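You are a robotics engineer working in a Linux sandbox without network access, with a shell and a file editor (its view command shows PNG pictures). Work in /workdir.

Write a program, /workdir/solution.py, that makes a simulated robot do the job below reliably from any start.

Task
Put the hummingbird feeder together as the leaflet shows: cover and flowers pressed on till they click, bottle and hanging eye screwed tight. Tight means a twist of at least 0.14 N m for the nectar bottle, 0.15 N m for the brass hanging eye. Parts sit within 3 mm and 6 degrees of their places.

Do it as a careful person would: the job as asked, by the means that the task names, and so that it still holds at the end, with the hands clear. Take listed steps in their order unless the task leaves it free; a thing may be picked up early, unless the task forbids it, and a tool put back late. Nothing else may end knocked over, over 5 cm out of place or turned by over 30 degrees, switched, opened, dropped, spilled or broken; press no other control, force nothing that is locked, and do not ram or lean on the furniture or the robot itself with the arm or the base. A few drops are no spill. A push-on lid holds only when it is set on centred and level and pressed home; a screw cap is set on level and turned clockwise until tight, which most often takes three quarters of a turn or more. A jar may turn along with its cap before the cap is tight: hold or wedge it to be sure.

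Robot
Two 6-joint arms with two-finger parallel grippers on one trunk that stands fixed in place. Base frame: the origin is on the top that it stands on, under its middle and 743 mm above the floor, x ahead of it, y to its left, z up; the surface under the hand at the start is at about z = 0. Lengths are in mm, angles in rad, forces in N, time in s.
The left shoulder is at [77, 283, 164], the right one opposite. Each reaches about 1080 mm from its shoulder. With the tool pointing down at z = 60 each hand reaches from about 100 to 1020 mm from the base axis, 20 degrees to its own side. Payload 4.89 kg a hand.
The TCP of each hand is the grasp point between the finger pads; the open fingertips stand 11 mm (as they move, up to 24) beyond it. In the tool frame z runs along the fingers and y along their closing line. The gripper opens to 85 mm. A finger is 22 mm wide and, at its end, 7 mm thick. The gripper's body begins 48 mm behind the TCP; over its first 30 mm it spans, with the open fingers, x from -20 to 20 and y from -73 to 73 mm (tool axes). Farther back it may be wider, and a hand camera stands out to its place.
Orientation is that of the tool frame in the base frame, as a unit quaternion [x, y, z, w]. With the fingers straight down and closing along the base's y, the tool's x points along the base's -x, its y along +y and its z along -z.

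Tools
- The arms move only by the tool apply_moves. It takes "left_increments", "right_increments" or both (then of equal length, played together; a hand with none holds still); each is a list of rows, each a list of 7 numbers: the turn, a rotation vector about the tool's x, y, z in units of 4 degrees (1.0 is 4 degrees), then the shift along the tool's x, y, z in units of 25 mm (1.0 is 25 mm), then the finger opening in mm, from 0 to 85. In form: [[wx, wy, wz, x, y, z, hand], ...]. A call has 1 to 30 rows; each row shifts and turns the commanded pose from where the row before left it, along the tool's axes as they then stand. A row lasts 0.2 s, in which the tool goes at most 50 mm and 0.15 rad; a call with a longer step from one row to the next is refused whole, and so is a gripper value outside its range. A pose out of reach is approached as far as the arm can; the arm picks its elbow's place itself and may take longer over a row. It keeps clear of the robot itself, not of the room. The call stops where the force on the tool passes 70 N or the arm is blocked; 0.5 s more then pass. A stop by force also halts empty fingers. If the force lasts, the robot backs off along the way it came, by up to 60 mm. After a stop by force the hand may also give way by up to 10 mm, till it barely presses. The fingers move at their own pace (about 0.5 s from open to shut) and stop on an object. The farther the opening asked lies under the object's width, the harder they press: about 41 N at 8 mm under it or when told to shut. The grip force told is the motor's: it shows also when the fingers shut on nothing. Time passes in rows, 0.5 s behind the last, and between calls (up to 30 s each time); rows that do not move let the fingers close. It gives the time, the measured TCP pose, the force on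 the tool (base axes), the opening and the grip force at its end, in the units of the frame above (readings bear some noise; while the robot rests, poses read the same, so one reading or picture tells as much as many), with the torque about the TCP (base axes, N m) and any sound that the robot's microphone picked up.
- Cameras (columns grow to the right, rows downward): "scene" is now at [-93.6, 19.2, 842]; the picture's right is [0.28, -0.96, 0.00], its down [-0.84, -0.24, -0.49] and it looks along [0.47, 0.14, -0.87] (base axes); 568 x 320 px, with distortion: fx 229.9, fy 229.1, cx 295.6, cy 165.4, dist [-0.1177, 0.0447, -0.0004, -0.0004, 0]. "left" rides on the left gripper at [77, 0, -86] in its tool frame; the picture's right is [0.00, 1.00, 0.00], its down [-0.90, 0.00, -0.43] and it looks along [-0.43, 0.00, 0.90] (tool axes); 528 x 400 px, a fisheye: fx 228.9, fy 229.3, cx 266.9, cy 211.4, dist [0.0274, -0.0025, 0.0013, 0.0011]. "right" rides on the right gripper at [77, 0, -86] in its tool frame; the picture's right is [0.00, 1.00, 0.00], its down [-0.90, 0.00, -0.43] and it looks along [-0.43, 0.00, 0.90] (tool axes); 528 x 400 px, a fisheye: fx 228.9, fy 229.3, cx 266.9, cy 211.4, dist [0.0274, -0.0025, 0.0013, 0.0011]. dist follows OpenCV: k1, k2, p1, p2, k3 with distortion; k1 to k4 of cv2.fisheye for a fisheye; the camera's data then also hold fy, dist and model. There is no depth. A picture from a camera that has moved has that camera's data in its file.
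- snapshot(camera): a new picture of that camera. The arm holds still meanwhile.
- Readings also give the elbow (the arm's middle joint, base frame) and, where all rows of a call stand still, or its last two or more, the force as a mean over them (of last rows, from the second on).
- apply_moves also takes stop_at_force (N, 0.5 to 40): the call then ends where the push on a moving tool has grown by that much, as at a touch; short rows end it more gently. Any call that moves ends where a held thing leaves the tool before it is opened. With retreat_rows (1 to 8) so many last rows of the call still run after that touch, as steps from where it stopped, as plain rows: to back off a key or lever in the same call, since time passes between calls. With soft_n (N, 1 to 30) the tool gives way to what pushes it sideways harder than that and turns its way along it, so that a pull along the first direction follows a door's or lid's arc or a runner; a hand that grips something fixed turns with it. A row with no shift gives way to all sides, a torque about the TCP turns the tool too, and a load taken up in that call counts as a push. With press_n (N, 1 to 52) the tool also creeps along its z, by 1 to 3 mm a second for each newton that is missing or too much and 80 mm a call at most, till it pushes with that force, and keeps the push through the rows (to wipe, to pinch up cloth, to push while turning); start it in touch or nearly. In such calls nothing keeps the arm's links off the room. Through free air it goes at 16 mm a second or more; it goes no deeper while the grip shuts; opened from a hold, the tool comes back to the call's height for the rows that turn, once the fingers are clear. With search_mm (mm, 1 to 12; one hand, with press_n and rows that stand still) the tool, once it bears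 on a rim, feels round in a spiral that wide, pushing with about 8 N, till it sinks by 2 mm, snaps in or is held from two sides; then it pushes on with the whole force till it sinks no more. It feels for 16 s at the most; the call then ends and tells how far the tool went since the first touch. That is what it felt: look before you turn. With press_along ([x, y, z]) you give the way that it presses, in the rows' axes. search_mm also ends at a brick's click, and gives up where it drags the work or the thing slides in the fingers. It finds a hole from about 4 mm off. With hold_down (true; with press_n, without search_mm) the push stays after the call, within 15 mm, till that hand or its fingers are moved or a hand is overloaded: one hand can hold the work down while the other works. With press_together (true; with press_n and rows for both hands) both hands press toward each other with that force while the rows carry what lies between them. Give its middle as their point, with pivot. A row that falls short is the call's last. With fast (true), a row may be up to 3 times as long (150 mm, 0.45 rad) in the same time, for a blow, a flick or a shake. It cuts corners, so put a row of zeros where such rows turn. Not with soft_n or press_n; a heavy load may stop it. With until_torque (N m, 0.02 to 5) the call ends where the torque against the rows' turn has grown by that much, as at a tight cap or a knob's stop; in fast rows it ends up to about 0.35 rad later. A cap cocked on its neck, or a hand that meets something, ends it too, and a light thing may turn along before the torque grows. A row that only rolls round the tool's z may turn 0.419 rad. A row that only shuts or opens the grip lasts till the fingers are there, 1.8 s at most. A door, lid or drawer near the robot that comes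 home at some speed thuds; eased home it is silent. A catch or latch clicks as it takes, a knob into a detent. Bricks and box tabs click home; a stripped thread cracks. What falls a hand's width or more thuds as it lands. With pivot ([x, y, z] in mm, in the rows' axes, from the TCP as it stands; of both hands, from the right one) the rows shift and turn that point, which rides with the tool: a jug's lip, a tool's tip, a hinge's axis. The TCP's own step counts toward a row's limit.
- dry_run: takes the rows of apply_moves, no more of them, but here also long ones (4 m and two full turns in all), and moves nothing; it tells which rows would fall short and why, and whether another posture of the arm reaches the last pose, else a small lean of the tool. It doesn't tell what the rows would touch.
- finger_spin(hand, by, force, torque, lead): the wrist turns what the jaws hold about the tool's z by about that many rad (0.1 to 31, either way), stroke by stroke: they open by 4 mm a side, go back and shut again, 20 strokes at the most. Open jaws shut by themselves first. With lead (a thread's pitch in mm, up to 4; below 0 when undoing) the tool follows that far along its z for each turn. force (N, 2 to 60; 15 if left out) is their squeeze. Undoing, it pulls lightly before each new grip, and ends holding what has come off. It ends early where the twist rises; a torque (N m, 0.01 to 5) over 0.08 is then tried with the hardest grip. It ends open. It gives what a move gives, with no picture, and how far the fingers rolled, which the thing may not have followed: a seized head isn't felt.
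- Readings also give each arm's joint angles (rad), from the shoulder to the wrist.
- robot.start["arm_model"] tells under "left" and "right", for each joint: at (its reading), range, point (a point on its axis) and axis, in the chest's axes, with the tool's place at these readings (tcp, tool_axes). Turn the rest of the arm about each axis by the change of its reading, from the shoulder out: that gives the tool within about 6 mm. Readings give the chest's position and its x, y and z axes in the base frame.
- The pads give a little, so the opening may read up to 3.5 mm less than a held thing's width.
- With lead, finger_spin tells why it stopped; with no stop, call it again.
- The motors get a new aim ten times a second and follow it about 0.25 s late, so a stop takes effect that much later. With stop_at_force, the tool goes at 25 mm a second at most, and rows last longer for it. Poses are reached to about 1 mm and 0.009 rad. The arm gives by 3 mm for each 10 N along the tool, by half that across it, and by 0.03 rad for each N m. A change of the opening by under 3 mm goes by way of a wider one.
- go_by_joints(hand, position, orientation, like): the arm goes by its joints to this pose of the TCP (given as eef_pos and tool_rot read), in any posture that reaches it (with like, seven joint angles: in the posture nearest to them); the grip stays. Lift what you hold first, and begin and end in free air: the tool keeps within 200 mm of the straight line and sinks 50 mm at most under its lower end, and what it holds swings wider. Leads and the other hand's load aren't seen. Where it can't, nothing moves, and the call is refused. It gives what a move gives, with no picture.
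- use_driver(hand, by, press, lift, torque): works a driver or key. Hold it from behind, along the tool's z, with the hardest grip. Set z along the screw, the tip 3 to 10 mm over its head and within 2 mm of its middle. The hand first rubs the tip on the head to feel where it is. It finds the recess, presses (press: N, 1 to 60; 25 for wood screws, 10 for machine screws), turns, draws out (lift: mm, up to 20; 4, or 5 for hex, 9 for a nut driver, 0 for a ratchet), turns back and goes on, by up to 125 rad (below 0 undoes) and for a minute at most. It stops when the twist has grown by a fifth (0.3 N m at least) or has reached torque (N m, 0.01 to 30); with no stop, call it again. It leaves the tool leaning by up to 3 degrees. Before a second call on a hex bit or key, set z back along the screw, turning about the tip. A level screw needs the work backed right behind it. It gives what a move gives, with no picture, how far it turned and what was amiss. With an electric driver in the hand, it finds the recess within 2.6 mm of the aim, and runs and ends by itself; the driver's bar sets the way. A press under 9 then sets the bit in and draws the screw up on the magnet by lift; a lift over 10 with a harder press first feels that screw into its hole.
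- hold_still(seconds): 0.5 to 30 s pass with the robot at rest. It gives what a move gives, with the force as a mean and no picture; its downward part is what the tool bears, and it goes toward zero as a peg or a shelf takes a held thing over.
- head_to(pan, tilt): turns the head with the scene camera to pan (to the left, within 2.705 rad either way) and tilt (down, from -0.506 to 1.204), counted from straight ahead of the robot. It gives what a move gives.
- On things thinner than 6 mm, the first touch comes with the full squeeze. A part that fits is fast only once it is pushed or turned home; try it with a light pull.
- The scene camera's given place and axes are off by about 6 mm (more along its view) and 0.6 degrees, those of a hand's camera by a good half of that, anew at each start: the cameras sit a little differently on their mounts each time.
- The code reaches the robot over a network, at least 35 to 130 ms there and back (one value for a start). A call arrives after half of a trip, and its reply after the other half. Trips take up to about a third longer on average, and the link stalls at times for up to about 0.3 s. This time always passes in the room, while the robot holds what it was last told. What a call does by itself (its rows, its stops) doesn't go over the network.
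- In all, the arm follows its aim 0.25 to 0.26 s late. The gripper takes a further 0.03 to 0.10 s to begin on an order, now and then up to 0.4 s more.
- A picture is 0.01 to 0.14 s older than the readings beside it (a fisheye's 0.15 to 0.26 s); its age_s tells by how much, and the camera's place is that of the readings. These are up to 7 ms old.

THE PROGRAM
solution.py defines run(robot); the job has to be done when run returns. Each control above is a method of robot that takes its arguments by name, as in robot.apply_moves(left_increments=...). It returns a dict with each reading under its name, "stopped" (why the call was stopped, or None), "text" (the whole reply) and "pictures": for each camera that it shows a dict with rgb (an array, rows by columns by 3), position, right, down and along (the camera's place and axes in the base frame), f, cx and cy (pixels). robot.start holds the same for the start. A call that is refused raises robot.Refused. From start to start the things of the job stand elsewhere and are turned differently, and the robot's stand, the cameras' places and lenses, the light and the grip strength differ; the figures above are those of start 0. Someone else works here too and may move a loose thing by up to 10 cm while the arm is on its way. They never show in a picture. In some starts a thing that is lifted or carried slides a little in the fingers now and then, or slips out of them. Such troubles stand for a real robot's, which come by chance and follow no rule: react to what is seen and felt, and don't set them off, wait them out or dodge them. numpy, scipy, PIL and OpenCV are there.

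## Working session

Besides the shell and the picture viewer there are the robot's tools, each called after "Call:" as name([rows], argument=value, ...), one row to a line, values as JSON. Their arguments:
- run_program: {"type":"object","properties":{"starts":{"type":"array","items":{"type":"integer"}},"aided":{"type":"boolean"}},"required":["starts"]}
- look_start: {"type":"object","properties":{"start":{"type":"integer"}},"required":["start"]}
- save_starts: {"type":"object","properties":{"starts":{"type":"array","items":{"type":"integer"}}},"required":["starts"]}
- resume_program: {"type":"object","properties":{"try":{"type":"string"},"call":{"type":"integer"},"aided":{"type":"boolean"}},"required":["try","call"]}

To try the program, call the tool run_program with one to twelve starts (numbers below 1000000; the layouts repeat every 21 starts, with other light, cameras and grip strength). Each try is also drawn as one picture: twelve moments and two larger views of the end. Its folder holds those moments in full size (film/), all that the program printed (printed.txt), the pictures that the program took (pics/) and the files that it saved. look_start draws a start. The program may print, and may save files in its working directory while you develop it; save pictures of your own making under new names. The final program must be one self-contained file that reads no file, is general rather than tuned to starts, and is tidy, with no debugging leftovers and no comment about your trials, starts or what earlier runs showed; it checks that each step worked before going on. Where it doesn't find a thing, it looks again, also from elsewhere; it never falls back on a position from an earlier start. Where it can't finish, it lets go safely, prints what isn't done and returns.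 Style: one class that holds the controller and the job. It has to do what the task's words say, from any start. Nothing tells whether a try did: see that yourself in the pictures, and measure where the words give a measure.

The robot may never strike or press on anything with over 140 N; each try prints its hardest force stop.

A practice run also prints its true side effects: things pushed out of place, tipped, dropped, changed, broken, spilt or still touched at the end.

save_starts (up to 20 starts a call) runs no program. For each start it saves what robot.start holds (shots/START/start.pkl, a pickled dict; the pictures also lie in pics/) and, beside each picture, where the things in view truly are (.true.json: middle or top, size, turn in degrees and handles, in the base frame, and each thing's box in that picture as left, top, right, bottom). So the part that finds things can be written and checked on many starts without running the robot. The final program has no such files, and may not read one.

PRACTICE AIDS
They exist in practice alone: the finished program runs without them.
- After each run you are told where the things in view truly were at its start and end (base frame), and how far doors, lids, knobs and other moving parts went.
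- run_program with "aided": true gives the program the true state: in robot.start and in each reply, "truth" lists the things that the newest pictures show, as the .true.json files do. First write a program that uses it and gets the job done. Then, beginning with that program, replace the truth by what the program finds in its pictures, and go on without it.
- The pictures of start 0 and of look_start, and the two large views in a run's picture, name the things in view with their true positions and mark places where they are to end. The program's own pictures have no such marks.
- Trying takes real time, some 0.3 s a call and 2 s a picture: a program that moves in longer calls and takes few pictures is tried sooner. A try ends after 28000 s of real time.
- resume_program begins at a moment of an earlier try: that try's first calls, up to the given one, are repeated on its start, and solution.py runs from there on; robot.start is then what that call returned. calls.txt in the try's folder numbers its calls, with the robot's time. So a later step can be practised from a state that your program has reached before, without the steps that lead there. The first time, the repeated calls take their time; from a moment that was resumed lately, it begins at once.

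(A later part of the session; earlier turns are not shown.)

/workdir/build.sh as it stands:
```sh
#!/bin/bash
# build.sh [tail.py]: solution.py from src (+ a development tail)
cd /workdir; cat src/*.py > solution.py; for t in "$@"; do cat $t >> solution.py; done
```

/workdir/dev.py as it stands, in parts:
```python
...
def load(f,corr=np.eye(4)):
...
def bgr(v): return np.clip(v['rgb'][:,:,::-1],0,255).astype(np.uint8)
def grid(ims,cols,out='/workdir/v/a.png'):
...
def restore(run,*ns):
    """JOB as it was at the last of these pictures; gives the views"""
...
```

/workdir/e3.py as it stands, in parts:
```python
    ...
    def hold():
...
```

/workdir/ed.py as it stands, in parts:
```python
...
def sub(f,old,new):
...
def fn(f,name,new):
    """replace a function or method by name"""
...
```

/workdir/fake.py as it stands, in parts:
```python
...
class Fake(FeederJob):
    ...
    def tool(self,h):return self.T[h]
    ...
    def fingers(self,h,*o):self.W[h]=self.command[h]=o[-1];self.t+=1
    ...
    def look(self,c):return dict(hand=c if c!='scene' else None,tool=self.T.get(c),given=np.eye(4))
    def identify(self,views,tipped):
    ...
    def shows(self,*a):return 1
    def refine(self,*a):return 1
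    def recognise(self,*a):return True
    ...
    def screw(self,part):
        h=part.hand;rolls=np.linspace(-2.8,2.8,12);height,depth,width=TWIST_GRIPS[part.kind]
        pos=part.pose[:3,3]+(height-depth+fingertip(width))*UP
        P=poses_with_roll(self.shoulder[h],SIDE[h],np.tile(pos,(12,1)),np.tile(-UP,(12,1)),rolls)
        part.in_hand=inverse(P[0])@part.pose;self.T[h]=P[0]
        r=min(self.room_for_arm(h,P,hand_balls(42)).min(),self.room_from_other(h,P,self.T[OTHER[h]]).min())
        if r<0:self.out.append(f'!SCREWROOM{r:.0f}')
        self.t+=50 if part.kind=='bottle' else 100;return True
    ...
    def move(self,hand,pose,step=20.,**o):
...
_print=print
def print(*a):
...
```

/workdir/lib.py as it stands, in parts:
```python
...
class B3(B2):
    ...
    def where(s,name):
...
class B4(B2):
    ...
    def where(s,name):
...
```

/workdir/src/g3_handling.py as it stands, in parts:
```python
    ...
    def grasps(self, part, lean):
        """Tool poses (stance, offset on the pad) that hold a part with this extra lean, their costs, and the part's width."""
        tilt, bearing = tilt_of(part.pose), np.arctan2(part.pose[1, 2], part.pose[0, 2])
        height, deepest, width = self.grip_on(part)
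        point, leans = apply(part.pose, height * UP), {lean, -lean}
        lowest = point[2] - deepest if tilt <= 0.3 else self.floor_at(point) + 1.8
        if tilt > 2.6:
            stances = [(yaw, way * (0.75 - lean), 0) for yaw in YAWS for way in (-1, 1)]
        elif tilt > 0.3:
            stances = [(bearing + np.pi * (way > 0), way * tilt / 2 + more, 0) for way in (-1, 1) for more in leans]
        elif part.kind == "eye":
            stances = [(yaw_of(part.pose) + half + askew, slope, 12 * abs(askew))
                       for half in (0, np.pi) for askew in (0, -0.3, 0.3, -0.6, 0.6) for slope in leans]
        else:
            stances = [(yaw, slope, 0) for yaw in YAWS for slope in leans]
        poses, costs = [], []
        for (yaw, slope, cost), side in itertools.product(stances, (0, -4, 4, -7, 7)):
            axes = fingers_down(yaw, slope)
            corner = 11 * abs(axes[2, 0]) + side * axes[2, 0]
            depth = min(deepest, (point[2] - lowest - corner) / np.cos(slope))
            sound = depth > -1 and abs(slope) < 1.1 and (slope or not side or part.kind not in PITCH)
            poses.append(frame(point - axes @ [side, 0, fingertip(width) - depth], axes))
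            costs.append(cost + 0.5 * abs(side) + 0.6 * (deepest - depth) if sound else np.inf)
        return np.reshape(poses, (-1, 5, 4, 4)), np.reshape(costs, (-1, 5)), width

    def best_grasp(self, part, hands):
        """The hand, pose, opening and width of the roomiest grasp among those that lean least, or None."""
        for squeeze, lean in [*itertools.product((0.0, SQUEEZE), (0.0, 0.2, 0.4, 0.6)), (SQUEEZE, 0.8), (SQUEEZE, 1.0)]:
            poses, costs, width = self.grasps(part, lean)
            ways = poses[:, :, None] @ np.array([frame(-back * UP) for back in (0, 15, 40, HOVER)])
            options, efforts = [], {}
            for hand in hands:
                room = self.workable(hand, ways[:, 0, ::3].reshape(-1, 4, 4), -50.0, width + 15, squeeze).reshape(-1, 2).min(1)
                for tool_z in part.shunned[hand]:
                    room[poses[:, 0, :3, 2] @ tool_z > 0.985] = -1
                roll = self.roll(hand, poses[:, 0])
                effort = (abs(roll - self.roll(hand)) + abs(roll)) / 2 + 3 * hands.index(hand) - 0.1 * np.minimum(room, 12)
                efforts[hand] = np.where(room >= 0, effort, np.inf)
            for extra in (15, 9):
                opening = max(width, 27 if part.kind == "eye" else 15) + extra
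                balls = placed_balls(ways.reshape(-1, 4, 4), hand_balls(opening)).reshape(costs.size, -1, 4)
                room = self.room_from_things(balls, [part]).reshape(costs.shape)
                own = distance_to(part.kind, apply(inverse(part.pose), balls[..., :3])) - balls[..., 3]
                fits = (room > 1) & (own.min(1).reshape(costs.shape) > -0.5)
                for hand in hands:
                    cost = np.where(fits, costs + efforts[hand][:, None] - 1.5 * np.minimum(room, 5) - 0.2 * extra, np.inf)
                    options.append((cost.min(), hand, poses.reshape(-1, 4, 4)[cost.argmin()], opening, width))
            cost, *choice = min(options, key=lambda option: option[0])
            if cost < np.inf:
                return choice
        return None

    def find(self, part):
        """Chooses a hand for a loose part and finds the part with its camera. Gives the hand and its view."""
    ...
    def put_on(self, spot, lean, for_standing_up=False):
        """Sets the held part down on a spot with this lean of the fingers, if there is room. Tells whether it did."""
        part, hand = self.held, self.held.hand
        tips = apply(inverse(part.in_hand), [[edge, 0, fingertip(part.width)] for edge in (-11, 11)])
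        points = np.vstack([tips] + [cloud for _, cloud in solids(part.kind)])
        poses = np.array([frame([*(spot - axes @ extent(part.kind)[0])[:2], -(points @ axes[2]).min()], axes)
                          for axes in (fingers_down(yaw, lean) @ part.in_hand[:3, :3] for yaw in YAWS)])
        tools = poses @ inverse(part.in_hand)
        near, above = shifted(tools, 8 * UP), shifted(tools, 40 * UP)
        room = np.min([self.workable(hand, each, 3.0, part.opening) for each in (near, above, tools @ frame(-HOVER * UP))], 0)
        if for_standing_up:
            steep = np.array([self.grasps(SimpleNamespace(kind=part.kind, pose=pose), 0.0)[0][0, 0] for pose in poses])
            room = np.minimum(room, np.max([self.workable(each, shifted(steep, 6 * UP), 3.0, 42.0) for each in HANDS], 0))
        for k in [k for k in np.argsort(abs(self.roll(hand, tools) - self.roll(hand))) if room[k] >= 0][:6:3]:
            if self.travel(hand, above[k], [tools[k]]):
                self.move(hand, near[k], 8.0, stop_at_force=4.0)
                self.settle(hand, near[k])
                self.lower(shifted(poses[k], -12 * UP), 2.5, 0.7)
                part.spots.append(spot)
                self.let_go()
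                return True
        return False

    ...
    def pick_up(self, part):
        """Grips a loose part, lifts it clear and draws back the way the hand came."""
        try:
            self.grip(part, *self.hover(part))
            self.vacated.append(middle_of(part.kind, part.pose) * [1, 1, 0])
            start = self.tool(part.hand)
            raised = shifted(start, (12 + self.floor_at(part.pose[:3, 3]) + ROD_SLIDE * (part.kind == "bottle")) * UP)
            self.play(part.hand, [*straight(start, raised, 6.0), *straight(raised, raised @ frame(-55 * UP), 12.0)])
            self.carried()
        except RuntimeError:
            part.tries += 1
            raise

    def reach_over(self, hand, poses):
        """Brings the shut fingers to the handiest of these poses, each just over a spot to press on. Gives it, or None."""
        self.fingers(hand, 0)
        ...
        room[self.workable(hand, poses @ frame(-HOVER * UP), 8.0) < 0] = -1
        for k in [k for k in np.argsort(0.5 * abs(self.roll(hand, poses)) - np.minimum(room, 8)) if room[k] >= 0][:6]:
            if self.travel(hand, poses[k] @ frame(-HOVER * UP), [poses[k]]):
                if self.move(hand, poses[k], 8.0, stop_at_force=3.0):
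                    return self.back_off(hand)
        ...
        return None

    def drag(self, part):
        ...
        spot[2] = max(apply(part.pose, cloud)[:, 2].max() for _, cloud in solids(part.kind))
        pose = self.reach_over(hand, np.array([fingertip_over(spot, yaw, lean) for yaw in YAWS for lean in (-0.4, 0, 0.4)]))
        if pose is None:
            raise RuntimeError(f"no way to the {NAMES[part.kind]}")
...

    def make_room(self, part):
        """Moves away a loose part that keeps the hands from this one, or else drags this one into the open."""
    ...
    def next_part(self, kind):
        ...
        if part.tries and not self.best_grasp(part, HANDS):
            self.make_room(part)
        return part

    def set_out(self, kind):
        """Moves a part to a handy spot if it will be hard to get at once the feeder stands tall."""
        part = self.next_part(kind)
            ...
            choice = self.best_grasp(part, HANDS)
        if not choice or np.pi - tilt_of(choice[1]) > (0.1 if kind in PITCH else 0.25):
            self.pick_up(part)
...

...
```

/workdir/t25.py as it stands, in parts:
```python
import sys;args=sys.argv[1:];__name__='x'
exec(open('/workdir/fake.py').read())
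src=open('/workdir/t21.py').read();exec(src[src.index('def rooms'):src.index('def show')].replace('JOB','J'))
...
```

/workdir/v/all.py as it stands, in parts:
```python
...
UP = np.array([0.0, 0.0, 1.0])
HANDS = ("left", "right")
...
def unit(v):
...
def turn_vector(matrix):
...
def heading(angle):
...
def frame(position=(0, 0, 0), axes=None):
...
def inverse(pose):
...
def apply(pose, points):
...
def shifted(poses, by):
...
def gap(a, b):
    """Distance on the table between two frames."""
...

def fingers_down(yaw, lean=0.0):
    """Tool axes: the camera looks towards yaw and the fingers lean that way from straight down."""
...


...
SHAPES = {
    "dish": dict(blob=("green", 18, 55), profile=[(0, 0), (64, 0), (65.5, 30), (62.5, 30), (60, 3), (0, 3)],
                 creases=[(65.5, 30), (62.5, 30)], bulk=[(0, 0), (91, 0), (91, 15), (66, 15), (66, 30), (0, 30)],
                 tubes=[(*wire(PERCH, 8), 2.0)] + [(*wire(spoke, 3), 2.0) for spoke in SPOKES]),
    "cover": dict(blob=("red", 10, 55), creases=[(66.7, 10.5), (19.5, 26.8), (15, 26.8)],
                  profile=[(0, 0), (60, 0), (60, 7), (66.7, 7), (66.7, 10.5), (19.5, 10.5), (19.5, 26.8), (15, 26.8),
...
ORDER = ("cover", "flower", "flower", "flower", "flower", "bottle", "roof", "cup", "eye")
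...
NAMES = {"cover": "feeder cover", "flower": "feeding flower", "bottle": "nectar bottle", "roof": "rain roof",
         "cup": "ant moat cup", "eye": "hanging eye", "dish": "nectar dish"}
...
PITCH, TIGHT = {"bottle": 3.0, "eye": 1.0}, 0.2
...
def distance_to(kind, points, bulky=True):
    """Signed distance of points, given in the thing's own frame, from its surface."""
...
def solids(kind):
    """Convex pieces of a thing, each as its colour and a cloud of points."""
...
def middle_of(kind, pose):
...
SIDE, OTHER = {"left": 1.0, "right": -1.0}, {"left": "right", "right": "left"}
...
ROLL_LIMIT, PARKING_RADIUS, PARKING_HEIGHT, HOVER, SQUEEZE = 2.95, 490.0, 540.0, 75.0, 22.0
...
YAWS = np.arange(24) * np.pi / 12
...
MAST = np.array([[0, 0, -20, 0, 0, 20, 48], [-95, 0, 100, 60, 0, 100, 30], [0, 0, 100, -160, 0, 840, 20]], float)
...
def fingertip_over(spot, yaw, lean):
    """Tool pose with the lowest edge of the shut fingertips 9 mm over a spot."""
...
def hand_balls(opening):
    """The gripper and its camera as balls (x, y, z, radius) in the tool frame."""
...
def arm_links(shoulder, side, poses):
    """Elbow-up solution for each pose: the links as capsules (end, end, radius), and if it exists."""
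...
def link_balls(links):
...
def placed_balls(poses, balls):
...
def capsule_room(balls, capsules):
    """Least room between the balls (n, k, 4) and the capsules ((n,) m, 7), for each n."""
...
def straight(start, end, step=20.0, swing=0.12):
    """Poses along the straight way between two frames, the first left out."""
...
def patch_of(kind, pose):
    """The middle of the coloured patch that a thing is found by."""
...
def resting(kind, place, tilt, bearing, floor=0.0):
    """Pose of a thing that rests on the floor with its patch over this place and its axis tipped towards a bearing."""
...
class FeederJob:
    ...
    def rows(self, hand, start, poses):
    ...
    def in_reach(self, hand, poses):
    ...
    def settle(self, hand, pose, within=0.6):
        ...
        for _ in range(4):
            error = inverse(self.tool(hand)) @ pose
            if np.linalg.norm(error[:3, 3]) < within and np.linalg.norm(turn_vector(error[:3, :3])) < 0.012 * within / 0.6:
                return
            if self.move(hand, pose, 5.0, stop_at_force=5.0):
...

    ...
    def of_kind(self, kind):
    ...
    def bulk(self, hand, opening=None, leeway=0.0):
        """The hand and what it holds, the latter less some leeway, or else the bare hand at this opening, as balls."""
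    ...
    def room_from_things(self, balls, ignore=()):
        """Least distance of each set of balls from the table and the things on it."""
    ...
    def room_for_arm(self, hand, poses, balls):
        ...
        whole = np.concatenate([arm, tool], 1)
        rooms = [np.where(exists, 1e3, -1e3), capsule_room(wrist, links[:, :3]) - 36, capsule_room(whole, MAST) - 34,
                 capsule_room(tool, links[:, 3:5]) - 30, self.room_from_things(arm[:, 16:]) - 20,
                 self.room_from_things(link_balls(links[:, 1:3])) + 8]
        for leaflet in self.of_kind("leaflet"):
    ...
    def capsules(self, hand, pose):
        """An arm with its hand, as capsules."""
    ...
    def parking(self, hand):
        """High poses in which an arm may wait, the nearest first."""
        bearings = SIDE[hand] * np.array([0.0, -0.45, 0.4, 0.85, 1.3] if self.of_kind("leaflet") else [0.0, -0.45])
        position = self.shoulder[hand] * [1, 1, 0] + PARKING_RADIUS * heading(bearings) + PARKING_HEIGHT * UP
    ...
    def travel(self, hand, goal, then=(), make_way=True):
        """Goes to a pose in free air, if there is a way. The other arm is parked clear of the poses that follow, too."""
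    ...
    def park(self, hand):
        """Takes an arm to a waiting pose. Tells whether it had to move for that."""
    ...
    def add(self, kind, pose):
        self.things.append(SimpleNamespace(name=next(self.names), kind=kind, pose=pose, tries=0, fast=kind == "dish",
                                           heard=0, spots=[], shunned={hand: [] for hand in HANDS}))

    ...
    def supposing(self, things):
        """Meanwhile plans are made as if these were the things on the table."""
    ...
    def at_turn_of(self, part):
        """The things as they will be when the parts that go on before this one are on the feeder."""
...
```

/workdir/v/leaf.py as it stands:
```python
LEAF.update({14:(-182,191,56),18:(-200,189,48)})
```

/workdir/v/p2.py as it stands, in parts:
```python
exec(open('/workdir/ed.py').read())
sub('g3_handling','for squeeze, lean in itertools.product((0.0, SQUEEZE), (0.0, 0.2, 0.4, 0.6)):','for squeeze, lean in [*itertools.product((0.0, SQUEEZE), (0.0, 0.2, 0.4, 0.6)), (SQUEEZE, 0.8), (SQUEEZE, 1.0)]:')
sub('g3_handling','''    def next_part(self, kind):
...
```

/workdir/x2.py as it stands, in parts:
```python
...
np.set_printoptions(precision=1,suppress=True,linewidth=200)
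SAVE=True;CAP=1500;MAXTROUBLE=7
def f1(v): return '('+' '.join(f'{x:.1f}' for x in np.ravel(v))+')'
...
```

```bash
cd /workdir && ./build.sh
cat > t61.py <<'E'
exec(open('dev.py').read())
import collections
D=pickle.load(open('runs/054_start5/dry.pkl','rb'));rows=[];C=collections.Counter()
for d in D:
    m=re.findall(r'\(row (\d+): ([^;]*); short by ([\d.]+) mm and ([\d.]+)',d['t'])
    C[(m[0][1],int(m[0][0])==d['n']) if m else d['t'][:40]]+=1
    if not m or int(m[0][0])!=d['n'] or 'meet' not in m[0][1]:continue
    a,b=d['ends'];T=shifted(b,unit((a-b)[:3,3])*float(m[0][2]))[None];h=d['h']
    L=arm_links(d['sh'][h],SIDE[h],T)[0]
    hb=placed_balls(T,hand_balls(d['op']));ab=link_balls(L[:,2:])
    R=np.array([[capsule_room(B,MAST[k:k+1])[0] for k in range(3)] for B in (hb,ab)])
    per=[capsule_room(hb[:,i:i+1],MAST)[0] for i in range(hb.shape[1])]
    rows.append((m[0][1][-10:],d['op'],d['lean'],30+float(m[0][2]),R,int(np.argmin(per)),hb[0,np.argmin(per),2],T,d))
print(C)
for op in (42,0):
    for g in range(2):
      for k in range(3):
        v=[r[4].min() for r in rows if r[1]==op and r[4].argmin()==3*g+k]
        if v:print(op,['hand','arm'][g],k,len(v),np.percentile(v,[0,10,50,90,100]).round())
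    for l in sorted({r[2] for r in rows}):print(l,np.percentile([r[3] for r in rows if r[2]==l and r[1]==op],[0,10,25,50,90]).round())
for lo in np.arange(0,2.2,.3):
    v=[r[3] for r in rows if lo<=abs(r[8]['a'])<lo+.3]
    print(f'a{lo:.1f}',len(v),np.percentile(v,[0,10,25,50]).round() if v else '')
E
python3 t61.py; python3 - <<'E'
exec(open('/workdir/dev.py').read())
V=restore('050_start214',49,50);grid([bgr(v) for v in V],2)
E
```

```text
Counter({("the arm would meet the robot's body", True): 437, ('the arm would meet the other arm', False): 78, ('the arm would meet the other arm', True): 4, ("the arm would meet the robot's body", False): 1})
42 hand 0 75 [3. 4. 6. 7. 8.]
42 hand 1 125 [-47. -38. -16.   2.   9.]
42 hand 2 4 [-8. -7. -6. -3. -2.]
42 arm 2 16 [-9. -8. -4.  2. 42.]
-1.0 [57. 58. 60. 66. 77.]
-0.8 [56. 57. 60. 66. 78.]
-0.6 [59. 60. 62. 66. 80.]
-0.4 [60. 64. 69. 71. 82.]
-0.2 [72. 74. 76. 80. 98.]
-0.0 [ 67.  69.  74.  80. 149.]
0.2 [ 60.  61.  68.  77. 129.]
0.4 [59. 60. 64. 75. 85.]
0.6 [54. 60. 63. 67. 82.]
0.8 [55. 56. 61. 68. 80.]
1.0 [54. 57. 59. 64. 78.]
0 hand 0 62 [ 3.  4.  6.  7. 15.]
0 hand 1 126 [-46. -40. -19.   3.   8.]
0 hand 2 7 [-10.  -9.  -7.  -3.   1.]
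0 arm 2 26 [-13.  -6.  -2.   3.  82.]
-1.0 [59. 59. 60. 60. 67.]
-0.8 [58. 60. 60. 62. 63.]
-0.6 [59. 60. 61. 62. 66.]
-0.4 [60. 61. 62. 64. 77.]
-0.2 [63. 64. 66. 70. 76.]
-0.0 [ 63.  67.  68.  78. 178.]
0.2 [ 62.  63.  64.  65. 100.]
0.4 [60. 61. 62. 64. 68.]
0.6 [59. 61. 61. 62. 63.]
0.8 [57. 58. 59. 61. 64.]
1.0 [58. 59. 59. 60. 61.]
a0.0 137 [54. 60. 62. 66.]
a0.3 126 [56. 60. 62. 67.]
a0.6 85 [54. 59. 63. 68.]
a0.9 21 [56. 60. 60. 68.]
a1.2 16 [ 67.  88. 113. 140.]
a1.5 13 [ 64.  71.  95. 131.]
a1.8 31 [62. 65. 68. 75.]
a2.1 12 [59. 60. 66. 75.]
```

View /workdir/v/a.png

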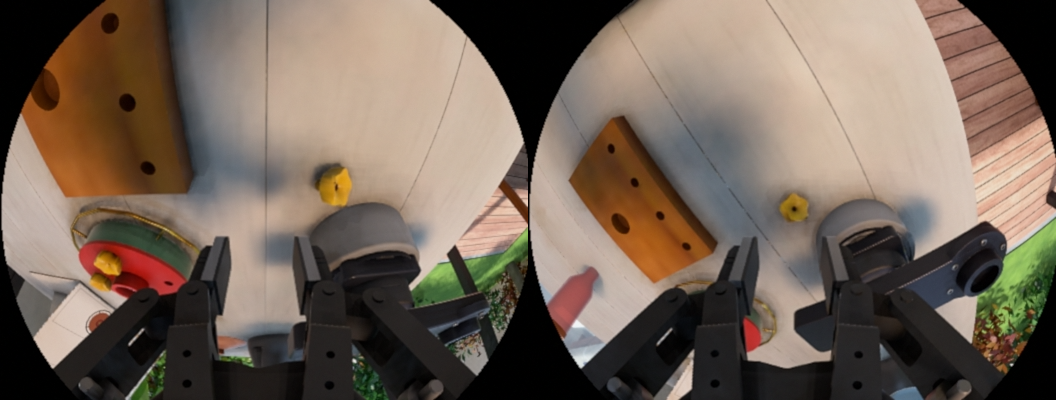

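```bash
cd /workdir && mkdir -p v/src048 && cp src/*.py v/src048/ && grep -l "roof has turned" runs/*/printed.txt; ls -d runs/*_start{4,25,46,67,88,109} 2>/dev/null; for d in $(ls -d runs/0{3[6-9],4}*_start{4,25,46,67,88,109} 2>/dev/null); do echo $d; grep -n "roof" $d/log.txt | cut -c1-170 | tail -12; done; cat runs/049_start{214,5002,900001}/printed.txt; cat ed.py
```

```text
runs/037_start67/printed.txt
runs/049_start214/printed.txt
runs/049_start5002/printed.txt
runs/049_start900001/printed.txt
runs/009_start4
runs/020_start4
runs/021_start25
runs/026_start25
runs/028_start25
runs/030_start46
runs/037_start67
runs/037_start67
121:691s r986 c298 p60  rec roof 2 True (211.2 450.6 -0.0) tilt0 moved0.2 err(0.2 0.6 -0.8) t0
122:700s r995 c304 p60 GRIP roof right w25.4 lean11 roll1.2 (-0.2 0.0 20.9)
123:707s r1007 c307 p61  held roof shift (0.2 -0.1 1.3) deg (2.1 21.7 -1.0) err(-0.3 0.4 0.3) t22
124:Trying again: the rain roof has turned in the fingers
125:710s r1012 c309 p62  held roof shift (-0.0 0.2 -0.1) deg (0.4 0.1 -0.3) err(-0.4 0.5 0.3) t22
127:729s r1036 c316 p62 PUT roof (394.8 -123.7 2.5) tilt3
128:731s r1039 c318 p63  rec roof 1 True (394.8 -122.1 0.0) tilt0 moved1.6 err(0.8 0.9 -0.8) t0
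129:733s r1043 c320 p64  rec roof 2 True (394.8 -122.2 -0.0) tilt0 moved0.0 err(0.8 0.8 -0.8) t0
130:740s r1052 c324 p64 GRIP roof right w25.4 lean0 roll0.1 (0.6 0.0 18.8)
131:747s r1063 c327 p65  held roof shift (0.4 0.0 0.1) deg (0.1 0.1 0.0) err(0.7 1.0 -0.7) t0
133:750s r1066 c328 p65 FEEL roof (238.2 33.9 156.0)
138:770s r1089 c336 p66 INSPECT roof True 0.4 err(1.0 0.6 -0.4) t0 [('dish', -108.0), ('cover', -107.0)]
The nectar bottle holds against 0.21 N m.
Trying again: the rain roof has turned in the fingers
The hanging eye holds against 0.23 N m.
The feeder is put together.
Trying again: the feeding flower is not home yet
The nectar bottle holds against 0.21 N m.
Trying again: the rain roof has turned in the fingers
The hanging eye holds against 0.21 N m.
The feeder is put together.
The nectar bottle holds against 0.20 N m.
Trying again: the rain roof has turned in the fingers
The hanging eye holds against 0.21 N m.
The feeder is put together.
import re
def sub(f,old,new):
    p='/workdir/src/'+f.removesuffix('.py')+'.py';s=open(p).read();assert s.count(old)==1,(f,old,s.count(old));open(p,'w').write(s.replace(old,new))
def fn(f,name,new):
    """replace a function or method by name"""
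    p='/workdir/src/'+f.removesuffix('.py')+'.py';s=open(p).read();m=re.search(r'^( *)def '+name+r'\(',s,re.M);ind=m.group(1)
    e=re.search(r'^ {0,%d}(?=[^\s])'%len(ind),s[m.end():].split('\n',1)[1],re.M)
    off=m.end()+len(s[m.end():].split('\n',1)[0])+1
    end=off+e.start() if e else len(s)
    body=s[m.start():end];tail=body[len(body.rstrip('\n')):]
    open(p,'w').write(s[:m.start()]+(new.strip('\n')+tail if new else '')+s[end:])
```

```bash
cd /workdir && cat > /tmp/p1.py <<'E'
exec(open('/workdir/ed.py').read())
sub('g1_motion','''capsule_room(wrist, links[:, :3]) - 36, capsule_room(whole, MAST) - 34,
                 capsule_room(tool, links[:, 3:5]) - 30, self.room_from_things(arm[:, 16:]) - 20,
''','''capsule_room(wrist, links[:, :3]) - 36, capsule_room(tool, links[:, 3:5]) - 30,
                 capsule_room(arm, MAST) - 34, capsule_room(tool, MAST) - 15, self.room_from_things(arm[:, 16:]) - 20,
''')
fn('g1_motion','room_from_other','''
    def room_from_other(self, hand, poses, other_pose=None, opening=None):
        """What is left of the margin from the other arm, when that stands in this pose or else is parked where it suits."""
        links = arm_links(self.shoulder[hand], SIDE[hand], poses)[0]
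        balls = np.concatenate([link_balls(links[:, 2:]), placed_balls(poses, self.bulk(hand, opening, 6.0))], 1)
        others = self.parking(OTHER[hand]) if other_pose is None else [other_pose]
        return np.max([capsule_room(balls, self.capsules(OTHER[hand], pose)) for pose in others], axis=0) - 38
''')
sub('g1_motion','[0.0, -0.45, 0.4, 0.85, 1.3]','[0.0, -0.45, 0.4, 0.85, 1.3, 2.2]')
fn('g1_motion','workable','''
    def workable(self, hand, poses, margin=18.0, opening=None):
        """Room at these poses, given that the other arm may be parked wherever it suits."""
        room = self.room(hand, poses, margin, opening)
        good = room >= 0
        if good.any():
            room[good] = np.minimum(self.room_from_other(hand, poses[good]), room[good])
        return room
''')
sub('g2_seeing','shunned={hand: [] for hand in HANDS}','shunned=[]')
sub('g3_handling','"""Tool poses (stance, offset on the pad) that hold','"""Tool poses that hold')
sub('g3_handling','''        return np.reshape(poses, (-1, 5, 4, 4)), np.reshape(costs, (-1, 5)), width
''','''        return np.array(poses), np.array(costs), width

    def effort(self, part, hand, grasps, opening):
        """What these grasps cost an arm: the more, the farther its wrist has to roll and the nearer the other arm comes."""
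        poses, roll = np.concatenate([grasps, grasps @ frame(-HOVER * UP)]), self.roll(hand, grasps)
        room = self.room(hand, poses, -50.0, opening).reshape(2, -1).min(0)
        for tool_z in [tool_z for each, tool_z in part.shunned if each == hand]:
            room[grasps[:, :3, 2] @ tool_z > 0.985] = -1
        good = room >= 0
        if good.any():
            apart = self.room_from_other(hand, poses[np.tile(good, 2)], opening=opening)
            room[good] = np.minimum(apart.reshape(2, -1).min(0), room[good])
        cost = (abs(roll - self.roll(hand)) + abs(roll)) / 2 - 0.1 * np.minimum(room, 12) - 30 * np.minimum(room, 0)
        return np.where(good & (room > -SQUEEZE), cost, np.inf)
''')
fn('g3_handling','best_grasp','''
    def best_grasp(self, part, hands):
        """The hand, pose, opening and width of a grasp that leans little and leaves room all round, or None."""
        best, least = None, np.inf
        for lean, extra in itertools.product((0.0, 0.2, 0.4, 0.6, 0.8, 1.0), (15, 9)):
            if least < 500 * lean - 20:
                break
            poses, costs, width = self.grasps(part, lean)
            opening = max(width, 27 if part.kind == "eye" else 15) + extra
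            balls = np.hstack([placed_balls(poses @ frame(-back * UP), hand_balls(opening)) for back in (0, 15, 40, HOVER)])
            room = self.room_from_things(balls, [part])
            own = distance_to(part.kind, apply(inverse(part.pose), balls[..., :3])) - balls[..., 3]
            fits = (room > 1) & (own.min(1) > -0.5) & (costs < np.inf)
            costs = costs + 500 * lean - 1.5 * np.minimum(room, 5) - 0.2 * extra
            for rank, hand in enumerate(hands if fits.any() else ()):
                cost = costs[fits] + self.effort(part, hand, poses[fits], opening) + 3 * rank
                if cost.min() < least:
                    best, least = (hand, poses[fits][cost.argmin()], opening, width), cost.min()
        return best
''')
fn('g3_handling','hover','''
    def look_again(self, part, hand, views):
        """Measures a loose part once more, from where the hand is now. Gives the views that still hold."""
        view = self.look(hand)
        views = (views[:2] if self.shows(part, view) > 0.25 else []) + [view]
        if not self.recognise(part, views, 30 if len(views) > 1 else 150):
            raise RuntimeError(f"the {NAMES[part.kind]} is no longer where it was")
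        for block in self.of_kind("block"):
            if distance_to("block", apply(inverse(block.pose), part.pose[:3, 3])) < 60:
                self.refine(block, views, self.others(block))
        return views

    def hover(self, part):
        """Brings an open hand over a loose part, measuring it until its place stands firm. Gives the grasp."""
        hand, views = self.find(part)
        places = []
        for _ in range(12):
            choice = self.best_grasp(part, [hand])
            if choice is None:
                break
            _, grasp, opening, _ = choice
            if abs(self.command[hand] - opening) > 1:
                self.fingers(hand, opening)
            above = grasp @ frame(-HOVER * UP)
            shift, swing = difference(self.tool(hand), above)
            there = places and shift < 12 and swing < 0.6
            if there and (shift > 4 or swing > 0.1):
                self.move(hand, above)
            if not ((there or self.travel(hand, above, [grasp])) and self.in_reach(hand, straight(above, grasp))):
                part.shunned.append((hand, grasp[:3, 2]))
            elif there or len(places) > 1 and gap(*places[-2:]) < 2:
                return choice
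            else:
                views = self.look_again(part, hand, views)
                places.append(part.pose)
        raise RuntimeError(f"no room to grip the {NAMES[part.kind]}")
''')
sub('a_head','''def fingers_down(''','''def difference(a, b):
    """Distance and angle between two frames."""
    return np.linalg.norm(a[:3, 3] - b[:3, 3]), np.linalg.norm(turn_vector(a[:3, :3].T @ b[:3, :3]))


def fingers_down(''')
sub('g1_motion','''            error = inverse(self.tool(hand)) @ pose
            if np.linalg.norm(error[:3, 3]) < within and np.linalg.norm(turn_vector(error[:3, :3])) < 0.012 * within / 0.6:
''','''            shift, swing = difference(self.tool(hand), pose)
            if shift < within and swing < 0.02 * within:
''')
sub('g3_handling','''            self.vacated.append(middle_of(part.kind, part.pose) * [1, 1, 0])
''','''            self.vacated.append(middle_of(part.kind, part.pose) * [1, 1, 0])
            part.shunned.clear()
''')
sub('g3_handling','''            self.make_room(part)
        return part''','''            try:
                self.make_room(part)
            finally:
                part.shunned.clear()
        return part''')
sub('g3_handling','(0.1 if kind in PITCH else 0.25):','(0.25 if kind == "cup" else 0.1):')
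sub('g3_handling','''        for k in [k for k in np.argsort(0.5 * abs(self.roll(hand, poses)) - np.minimum(room, 8)) if room[k] >= 0][:6]:
''','''        cost = 0.5 * abs(self.roll(hand, poses)) + 6 * poses[:, 2, 2] - np.minimum(room, 8)
        for k in [k for k in np.argsort(cost) if room[k] >= 0][:6]:
''')
sub('g3_handling','''        pose = self.reach_over(hand, np.array([fingertip_over(spot, yaw, lean) for yaw in YAWS for lean in (-0.4, 0, 0.4)]))
''','''        poses = [fingertip_over(spot, yaw, lean) for yaw in YAWS for lean in (0, -0.4, 0.4, -0.8, 0.8)]
        pose = self.reach_over(hand, np.array(poses))
''')
E
python3 /tmp/p1.py && sed -i 's/0.0)\[0\]\[0, 0\] for pose in poses/0.0)[0][0] for pose in poses/' src/g3_handling.py && grep -n "\[0\]\[0" src/g3_handling.py; nproc; export OMP_NUM_THREADS=1; seq 0 20 | xargs -P 4 -n 3 python3 fake.py | sort -n | cut -c1-230
```

```text
244:            steep = np.array([self.grasps(SimpleNamespace(kind=part.kind, pose=pose), 0.0)[0][0] for pose in poses])
2
0 t632 cpu22 coR flR flR flR flL roR11 h0 >(300,320) boR roR cuR eyR
1 t660 cpu23 coR flR flR44 h1 >(403,139) flR flR flR boR roL cuR11 eyL
2 t642 cpu24 coR flR flR flR flR cuR23 h0 >(139,152) boR roL cuR eyR
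3 t614 cpu20 coR flR flR flR flR boR roL cuR eyR
4 t781 cpu40 coR flR11 flR43 >(117,166) flR2 >(138,226) flR32 h0 >(190,214) flR flL flL11 roR11 h-0 >(181,248) boR roR cuR eyR
5 t710 cpu27 coR flR flR flR flR eyR23 h0 >(458,47) boR roL cuR11 eyR
6 t645 cpu21 coR flR flR flR flR roL11 h0 >(437,369) boR roR cuL eyR
7 t734 cpu44 coR flR flL32 h3 >(437,4) flR flR25 h0 >(497,25) flR flR cuR11 h-0 >(93,192) boR roL cuR eyL
8 t609 cpu28 coR flR flR flR flL boR roL cuR eyR
9 t649 cpu23 coR flR flR flR flL25 h0 >(481,-7) flR boR roL cuR eyR
10 t622 cpu21 coR11 flR flR flR flR boR roL cuR eyR
11 t651 cpu25 coR flR flR flR flR cuR23 h0 >(232,270) boR roL cuR eyR
12 t626 cpu23 coR flR flR flR flR boR roL cuL eyR
13 t656 cpu22 coR flR flR flR flR cuR23 h0 >(111,151) boR roL cuR eyL
14 t602 cpu12 coR flR flR flR flR eyR11 h-0 >(363,-70) boR roR cuR11 eyR
15 t595 cpu15 coR flR flR flR flR eyR23 h0 >(370,-161) boR roR cuR eyR
16 t679 cpu26 coR flR flR flR flL32 h0 >(170,-74) flR roL11 h0 >(328,367) boR roR cuR eyR
17 t652 cpu19 coR flR flR flR flR roL11 h-0 >(359,371) boR roR cuR eyL
18 t566 cpu10 coR flR flR flR flR boR roR cuR eyR
19 t653 cpu19 coR flR flR flR flR cuR23 h-0 >(97,170) boR roL cuR eyL
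20 t623 cpu13 coR flR flR flR flR boR roL cuR eyR
```

```bash
cd /workdir && cat > t62.py <<'E'
import sys
args=sys.argv[1:];sys.argv=sys.argv[:1]
exec(open('/workdir/fake.py').read())
import collections
C=collections.Counter();bad=[]
for s in map(int,args):
    J=Fake(s);J.identify([],0);J.feeder=J.of_kind('dish');rng=np.random.default_rng(s);t0=time.time()
    for h in HANDS:J.park(h);J.W[h]=42
    for t in [t for t in J.things if t.kind in ORDER]:
      p0=t.pose
      with J.supposing(J.at_turn_of(t)):
        for rep in range(3):
          for _ in range(200):
            tl=rng.choice(SHAPES[t.kind]['tipped']) if 'tipped' in SHAPES[t.kind] and rep else 0
            q=resting(t.kind,p0[:3,3]+heading(rng.uniform(0,7))*rng.uniform(40,100),tl,rng.uniform(0,7))
            P=apply(q,np.vstack([c for _,c in solids(t.kind)]))
            if min(distance_to(o.kind,apply(inverse(o.pose),P)).min() for o in J.others(t))>2 and np.hypot(*P[:,:2].T).min()>50 and min(np.hypot(*(P-J.shoulder[h])[:,:2].T).min() for h in HANDS)>78:break
          t.pose=q;g=J.best_grasp(t,HANDS);r='grasp'
          if not g:
            r='none'
            spot=patch_of(t.kind,q);spot[2]=P[:,2].max()
            poses=np.array([fingertip_over(spot,y,l) for y in YAWS for l in (0,-.4,.4,-.8,.8)])
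            for h in HANDS:
                J.W[h]=0.1
                room=np.minimum(J.workable(h,poses,0.),J.workable(h,shifted(poses,-9*UP),-15.));room[J.workable(h,poses@frame(-HOVER*UP),8.)<0]=-1
                if (room>=0).any():r='drag'
                J.W[h]=42
            near=min(J.others(t),key=lambda o:distance_to(o.kind,apply(inverse(o.pose),P)).min())
            _print(s,t.kind,f'tilt{tl:.1f}',r,spot[:2].round(),'base',round(min(np.hypot(*(spot-J.shoulder[h])[:2]) for h in HANDS)),'mast',round(np.hypot(*spot[:2])),near.kind,round(distance_to(near.kind,apply(inverse(near.pose),P)).min()),flush=True)
          C[(t.kind,tl>0,r)]+=1
      t.pose=p0
_print(sorted(C.items()))
E
export OMP_NUM_THREADS=1; (python3 t62.py $(seq 0 10) > /tmp/c1.txt &  python3 t62.py $(seq 11 20) > /tmp/c2.txt; wait); cat /tmp/c1.txt /tmp/c2.txt | sed 's/np.True_/T/g;s/np.False_/F/g'
```

```text
5 flower tilt1.5 drag [ 286. -171.] base 336 mast 333 block 4
5 eye tilt1.8 none [111. 317.] base 115 mast 335 dish 94
7 cup tilt1.6 drag [177. 349.] base 136 mast 392 dish 115
[(('bottle', False, 'grasp'), 11), (('bottle', T, 'grasp'), 22), (('cover', False, 'grasp'), 33), (('cup', False, 'grasp'), 11), (('cup', T, 'drag'), 1), (('cup', T, 'grasp'), 21), (('eye', False, 'grasp'), 11), (('eye', T, 'grasp'), 21), (('eye', T, 'none'), 1), (('flower', False, 'grasp'), 44), (('flower', T, 'drag'), 1), (('flower', T, 'grasp'), 87), (('roof', False, 'grasp'), 33)]
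13 cup tilt1.6 none [134. 355.] base 98 mast 380 dish 150
13 cup tilt3.1 none [162. 462.] base 110 mast 490 eye 108
14 cup tilt1.6 drag [ 123. -296.] base 139 mast 320 eye 225
15 eye tilt1.8 drag [ 76. -62.] base 359 mast 98 dish 86
16 eye tilt1.8 none [ 62. 312.] base 108 mast 318 dish 131
16 eye tilt1.8 drag [165. 279.] base 176 mast 324 dish 52
18 eye tilt1.8 drag [157. 177.] base 261 mast 237 dish 48
19 bottle tilt1.6 drag [126. -18.] base 407 mast 127 block 40
[(('bottle', False, 'grasp'), 10), (('bottle', T, 'drag'), 1), (('bottle', T, 'grasp'), 19), (('cover', False, 'grasp'), 30), (('cup', False, 'grasp'), 10), (('cup', T, 'drag'), 1), (('cup', T, 'grasp'), 17), (('cup', T, 'none'), 2), (('eye', False, 'grasp'), 10), (('eye', T, 'drag'), 3), (('eye', T, 'grasp'), 16), (('eye', T, 'none'), 1), (('flower', False, 'grasp'), 40), (('flower', T, 'grasp'), 80), (('roof', False, 'grasp'), 30)]
```

```bash
cd /workdir && python3 - <<'E'
exec(open('/workdir/ed.py').read())
sub('g3_handling','''        pose = self.reach_over(hand, np.array(poses))
        if pose is None:
            raise''','''        for hand in (hand, OTHER[hand]):
            pose = self.reach_over(hand, np.array(poses))
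            if pose is not None:
                break
        else:
            raise''')
E
sed -i 's/MAXTROUBLE=7/MAXTROUBLE=10/' x2.py; rm -f log.txt; ./build.sh x2.py; python3 -m pyflakes solution.py 2>/dev/null | head; python3 -c "import ast;ast.parse(open('solution.py').read())"
```

```text
(no output)
```

Call:
run_program(starts=[215,236,257,278,214,235], aided=true)

```text
start 215: the program ran to its end; ended at 894 s after 456 calls; force stops 0; side effects: none; picture: runs/055_start215/film.png
truly, at the start (base frame, mm): nectar dish middle [267.0, 157.0, 15.0], turned -70.0 degrees; copper rain roof middle [367.0, 587.0, 18.0], turned -83.0 degrees; ant moat cup middle [200.0, 427.0, 14.0], turned -177.0 degrees; feeder cover middle [363.0, 381.0, 14.0], turned 28.0 degrees; feeding flower middle [411.0, -116.0, 10.0], turned 7.0 degrees; feeding flower middle [187.0, -75.0, 10.0], turned -118.0 degrees; feeding flower middle [338.0, -182.0, 10.0], turned -173.0 degrees; feeding flower middle [226.0, -149.0, 10.0], turned -147.0 degrees; nectar bottle middle [330.0, -65.0, 102.0], turned -90.0 degrees; brass hanging eye middle [149.0, 345.0, 23.0], turned -86.0 degrees; drying block middle [305.0, -65.0, 10.0], turned -90.0 degrees
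truly, at the end (base frame, mm): nectar dish middle [263.0, 161.0, 15.0], turned -83.0 degrees; copper rain roof middle [263.0, 162.0, 174.0], turned -166.0 degrees; ant moat cup middle [263.0, 163.0, 205.0], turned 167.0 degrees; feeder cover middle [263.0, 162.0, 37.0], turned 8.0 degrees; feeding flower middle [256.0, 207.0, 36.0], turned 30.0 degrees; feeding flower middle [308.0, 168.0, 36.0], turned -126.0 degrees; feeding flower middle [269.0, 116.0, 36.0], turned 179.0 degrees; feeding flower middle [217.0, 155.0, 36.0], turned 161.0 degrees; nectar bottle middle [263.0, 162.0, 130.0], turned 69.0 degrees; brass hanging eye middle [263.0, 162.0, 242.0], turned -5.0 degrees
Trying again: the fingers did not shut on the feeding flower
The nectar bottle holds against 0.21 N m.
Trying again: the hanging eye slipped out of the fingers
The hanging eye holds against 0.21 N m.
The feeder is put together.

start 236: the program ran to its end; ended at 865 s after 464 calls; force stops 0; side effects: none; picture: runs/055_start236/film.png
truly, at the start (base frame, mm): nectar dish middle [267.0, 157.0, 15.0], turned -70.0 degrees; copper rain roof middle [367.0, 587.0, 18.0], turned -83.0 degrees; ant moat cup middle [200.0, 427.0, 14.0], turned -177.0 degrees; feeder cover middle [363.0, 381.0, 14.0], turned 28.0 degrees; feeding flower middle [411.0, -116.0, 10.0], turned 7.0 degrees; feeding flower middle [187.0, -75.0, 10.0], turned -118.0 degrees; feeding flower middle [338.0, -182.0, 10.0], turned -173.0 degrees; feeding flower middle [226.0, -149.0, 10.0], turned -147.0 degrees; nectar bottle middle [330.0, -65.0, 102.0], turned -90.0 degrees; brass hanging eye middle [149.0, 345.0, 23.0], turned -86.0 degrees; drying block middle [305.0, -65.0, 10.0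], turned -90.0 degrees
truly, at the end (base frame, mm): nectar dish middle [270.0, 158.0, 15.0], turned -79.0 degrees; copper rain roof middle [270.0, 158.0, 174.0], turned -170.0 degrees; ant moat cup middle [270.0, 158.0, 205.0], turned 124.0 degrees; feeder cover middle [270.0, 158.0, 37.0], turned 10.0 degrees; feeding flower middle [225.0, 150.0, 36.0], turned 32.0 degrees; feeding flower middle [316.0, 166.0, 36.0], turned -136.0 degrees; feeding flower middle [278.0, 113.0, 36.0], turned -179.0 degrees; feeding flower middle [262.0, 203.0, 36.0], turned -103.0 degrees; nectar bottle middle [270.0, 158.0, 130.0], turned 85.0 degrees; brass hanging eye middle [271.0, 158.0, 242.0], turned -3.0 degrees
The nectar bottle holds against 0.21 N m.
The hanging eye holds against 0.21 N m.
The feeder is put together.

start 257: the program ran to its end; ended at 870 s after 464 calls; force stops 0; side effects: none; picture: runs/055_start257/film.png
truly, at the start (base frame, mm): nectar dish middle [267.0, 157.0, 15.0], turned -70.0 degrees; copper rain roof middle [367.0, 587.0, 18.0], turned -83.0 degrees; ant moat cup middle [200.0, 427.0, 14.0], turned -177.0 degrees; feeder cover middle [363.0, 381.0, 14.0], turned 28.0 degrees; feeding flower middle [411.0, -116.0, 10.0], turned 7.0 degrees; feeding flower middle [187.0, -75.0, 10.0], turned -118.0 degrees; feeding flower middle [338.0, -182.0, 10.0], turned -173.0 degrees; feeding flower middle [226.0, -149.0, 10.0], turned -147.0 degrees; nectar bottle middle [330.0, -65.0, 102.0], turned -90.0 degrees; brass hanging eye middle [149.0, 345.0, 23.0], turned -86.0 degrees; drying block middle [305.0, -65.0, 10.0], turned -90.0 degrees
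truly, at the end (base frame, mm): nectar dish middle [259.0, 160.0, 15.0], turned -109.0 degrees; copper rain roof middle [258.0, 161.0, 174.0], turned 163.0 degrees; ant moat cup middle [258.0, 161.0, 205.0], turned 96.0 degrees; feeder cover middle [259.0, 160.0, 37.0], turned -19.0 degrees; feeding flower middle [274.0, 204.0, 36.0], turned 3.0 degrees; feeding flower middle [302.0, 145.0, 36.0], turned -152.0 degrees; feeding flower middle [244.0, 117.0, 36.0], turned 152.0 degrees; feeding flower middle [215.0, 175.0, 36.0], turned -135.0 degrees; nectar bottle middle [259.0, 160.0, 130.0], turned 36.0 degrees; brass hanging eye middle [259.0, 160.0, 242.0], turned -38.0 degrees
Trying again: the feeder cover slipped out of the fingers
The nectar bottle holds against 0.21 N m.
The hanging eye holds against 0.21 N m.
The feeder is put together.

start 278: the program ran to its end; ended at 775 s after 390 calls; force stops 0; side effects: none; picture: runs/055_start278/film.png
truly, at the start (base frame, mm): nectar dish middle [267.0, 157.0, 15.0], turned -70.0 degrees; copper rain roof middle [366.0, 587.0, 18.0], turned -82.0 degrees; ant moat cup middle [200.0, 427.0, 14.0], turned -177.0 degrees; feeder cover middle [363.0, 381.0, 14.0], turned 28.0 degrees; feeding flower middle [411.0, -116.0, 10.0], turned 7.0 degrees; feeding flower middle [187.0, -75.0, 10.0], turned -118.0 degrees; feeding flower middle [338.0, -182.0, 10.0], turned -173.0 degrees; feeding flower middle [226.0, -149.0, 10.0], turned -147.0 degrees; nectar bottle middle [330.0, -65.0, 102.0], turned -90.0 degrees; brass hanging eye middle [149.0, 345.0, 23.0], turned -86.0 degrees; drying block middle [305.0, -65.0, 10.0], turned -90.0 degrees
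truly, at the end (base frame, mm): nectar dish middle [271.0, 152.0, 15.0], turned -87.0 degrees; copper rain roof middle [271.0, 152.0, 174.0], turned -174.0 degrees; ant moat cup middle [271.0, 152.0, 205.0], turned 120.0 degrees; feeder cover middle [271.0, 153.0, 37.0], turned 3.0 degrees; feeding flower middle [274.0, 107.0, 36.0], turned 25.0 degrees; feeding flower middle [317.0, 155.0, 36.0], turned -129.0 degrees; feeding flower middle [269.0, 199.0, 36.0], turned -171.0 degrees; feeding flower middle [225.0, 150.0, 36.0], turned -128.0 degrees; nectar bottle middle [271.0, 153.0, 130.0], turned 64.0 degrees; brass hanging eye middle [272.0, 153.0, 242.0], turned -8.0 degrees
The nectar bottle holds against 0.23 N m.
The hanging eye holds against 0.21 N m.
The feeder is put together.

start 214: the program ran to its end; ended at 900 s after 443 calls; force stops 0; side effects: none; picture: runs/055_start214/film.png
truly, at the start (base frame, mm): nectar dish middle [238.0, 35.0, 15.0], turned -87.0 degrees; ant moat cup middle [318.0, 315.0, 14.0], turned -141.0 degrees; feeder cover middle [159.0, 260.0, 14.0], turned -102.0 degrees; feeding flower middle [124.0, -293.0, 10.0], turned -153.0 degrees; feeding flower middle [98.0, -183.0, 10.0], turned -146.0 degrees; feeding flower middle [95.0, -50.0, 10.0], turned -170.0 degrees; feeding flower middle [78.0, -208.0, 10.0], turned -102.0 degrees; nectar bottle middle [410.0, -139.0, 96.0], turned -172.0 degrees; brass hanging eye middle [310.0, 205.0, 23.0], turned -93.0 degrees; leaflet middle [504.0, 352.0, 133.0], turned -86.0 degrees; drying block middle [205.0, -165.0, 10.0], turned -90.0 degrees
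truly, at the end (base frame, mm): nectar dish middle [235.0, 34.0, 15.0], turned -97.0 degrees; copper rain roof middle [235.0, 35.0, 174.0], turned 130.0 degrees; ant moat cup middle [235.0, 35.0, 205.0], turned -152.0 degrees; feeder cover middle [235.0, 35.0, 37.0], turned -97.0 degrees; feeding flower middle [189.0, 40.0, 36.0], turned -129.0 degrees; feeding flower middle [281.0, 29.0, 36.0], turned -17.0 degrees; feeding flower middle [229.0, -11.0, 36.0], turned -159.0 degrees; feeding flower middle [241.0, 80.0, 36.0], turned -65.0 degrees; nectar bottle middle [235.0, 35.0, 130.0], turned 1.0 degrees; brass hanging eye middle [235.0, 35.0, 242.0], turned -3.0 degrees
The nectar bottle holds against 0.22 N m.
The hanging eye holds against 0.20 N m.
The feeder is put together.

start 235: the program ran to its end; ended at 889 s after 428 calls; force stops 0; side effects: none; picture: runs/055_start235/film.png
truly, at the start (base frame, mm): nectar dish middle [238.0, 35.0, 15.0], turned -87.0 degrees; copper rain roof middle [211.0, 450.0, 18.0], turned 171.0 degrees; ant moat cup middle [318.0, 315.0, 14.0], turned -141.0 degrees; feeder cover middle [159.0, 260.0, 14.0], turned -102.0 degrees; feeding flower middle [98.0, -183.0, 10.0], turned -146.0 degrees; feeding flower middle [95.0, -50.0, 10.0], turned -170.0 degrees; feeding flower middle [78.0, -208.0, 10.0], turned -102.0 degrees; nectar bottle middle [410.0, -139.0, 96.0], turned -172.0 degrees; brass hanging eye middle [310.0, 205.0, 23.0], turned -93.0 degrees; leaflet middle [504.0, 352.0, 133.0], turned -86.0 degrees
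truly, at the end (base frame, mm): nectar dish middle [236.0, 38.0, 15.0], turned -106.0 degrees; copper rain roof middle [236.0, 38.0, 174.0], turned 137.0 degrees; ant moat cup middle [236.0, 38.0, 205.0], turned -160.0 degrees; feeder cover middle [236.0, 39.0, 37.0], turned -106.0 degrees; feeding flower middle [191.0, 51.0, 36.0], turned -137.0 degrees; feeding flower middle [280.0, 26.0, 36.0], turned -16.0 degrees; feeding flower middle [223.0, -6.0, 36.0], turned 145.0 degrees; feeding flower middle [248.0, 83.0, 36.0], turned -75.0 degrees; nectar bottle middle [236.0, 39.0, 130.0], turned -10.0 degrees; brass hanging eye middle [236.0, 38.0, 242.0], turned -15.0 degrees
The nectar bottle holds against 0.22 N m.
The hanging eye holds against 0.21 N m.
The feeder is put together.
```

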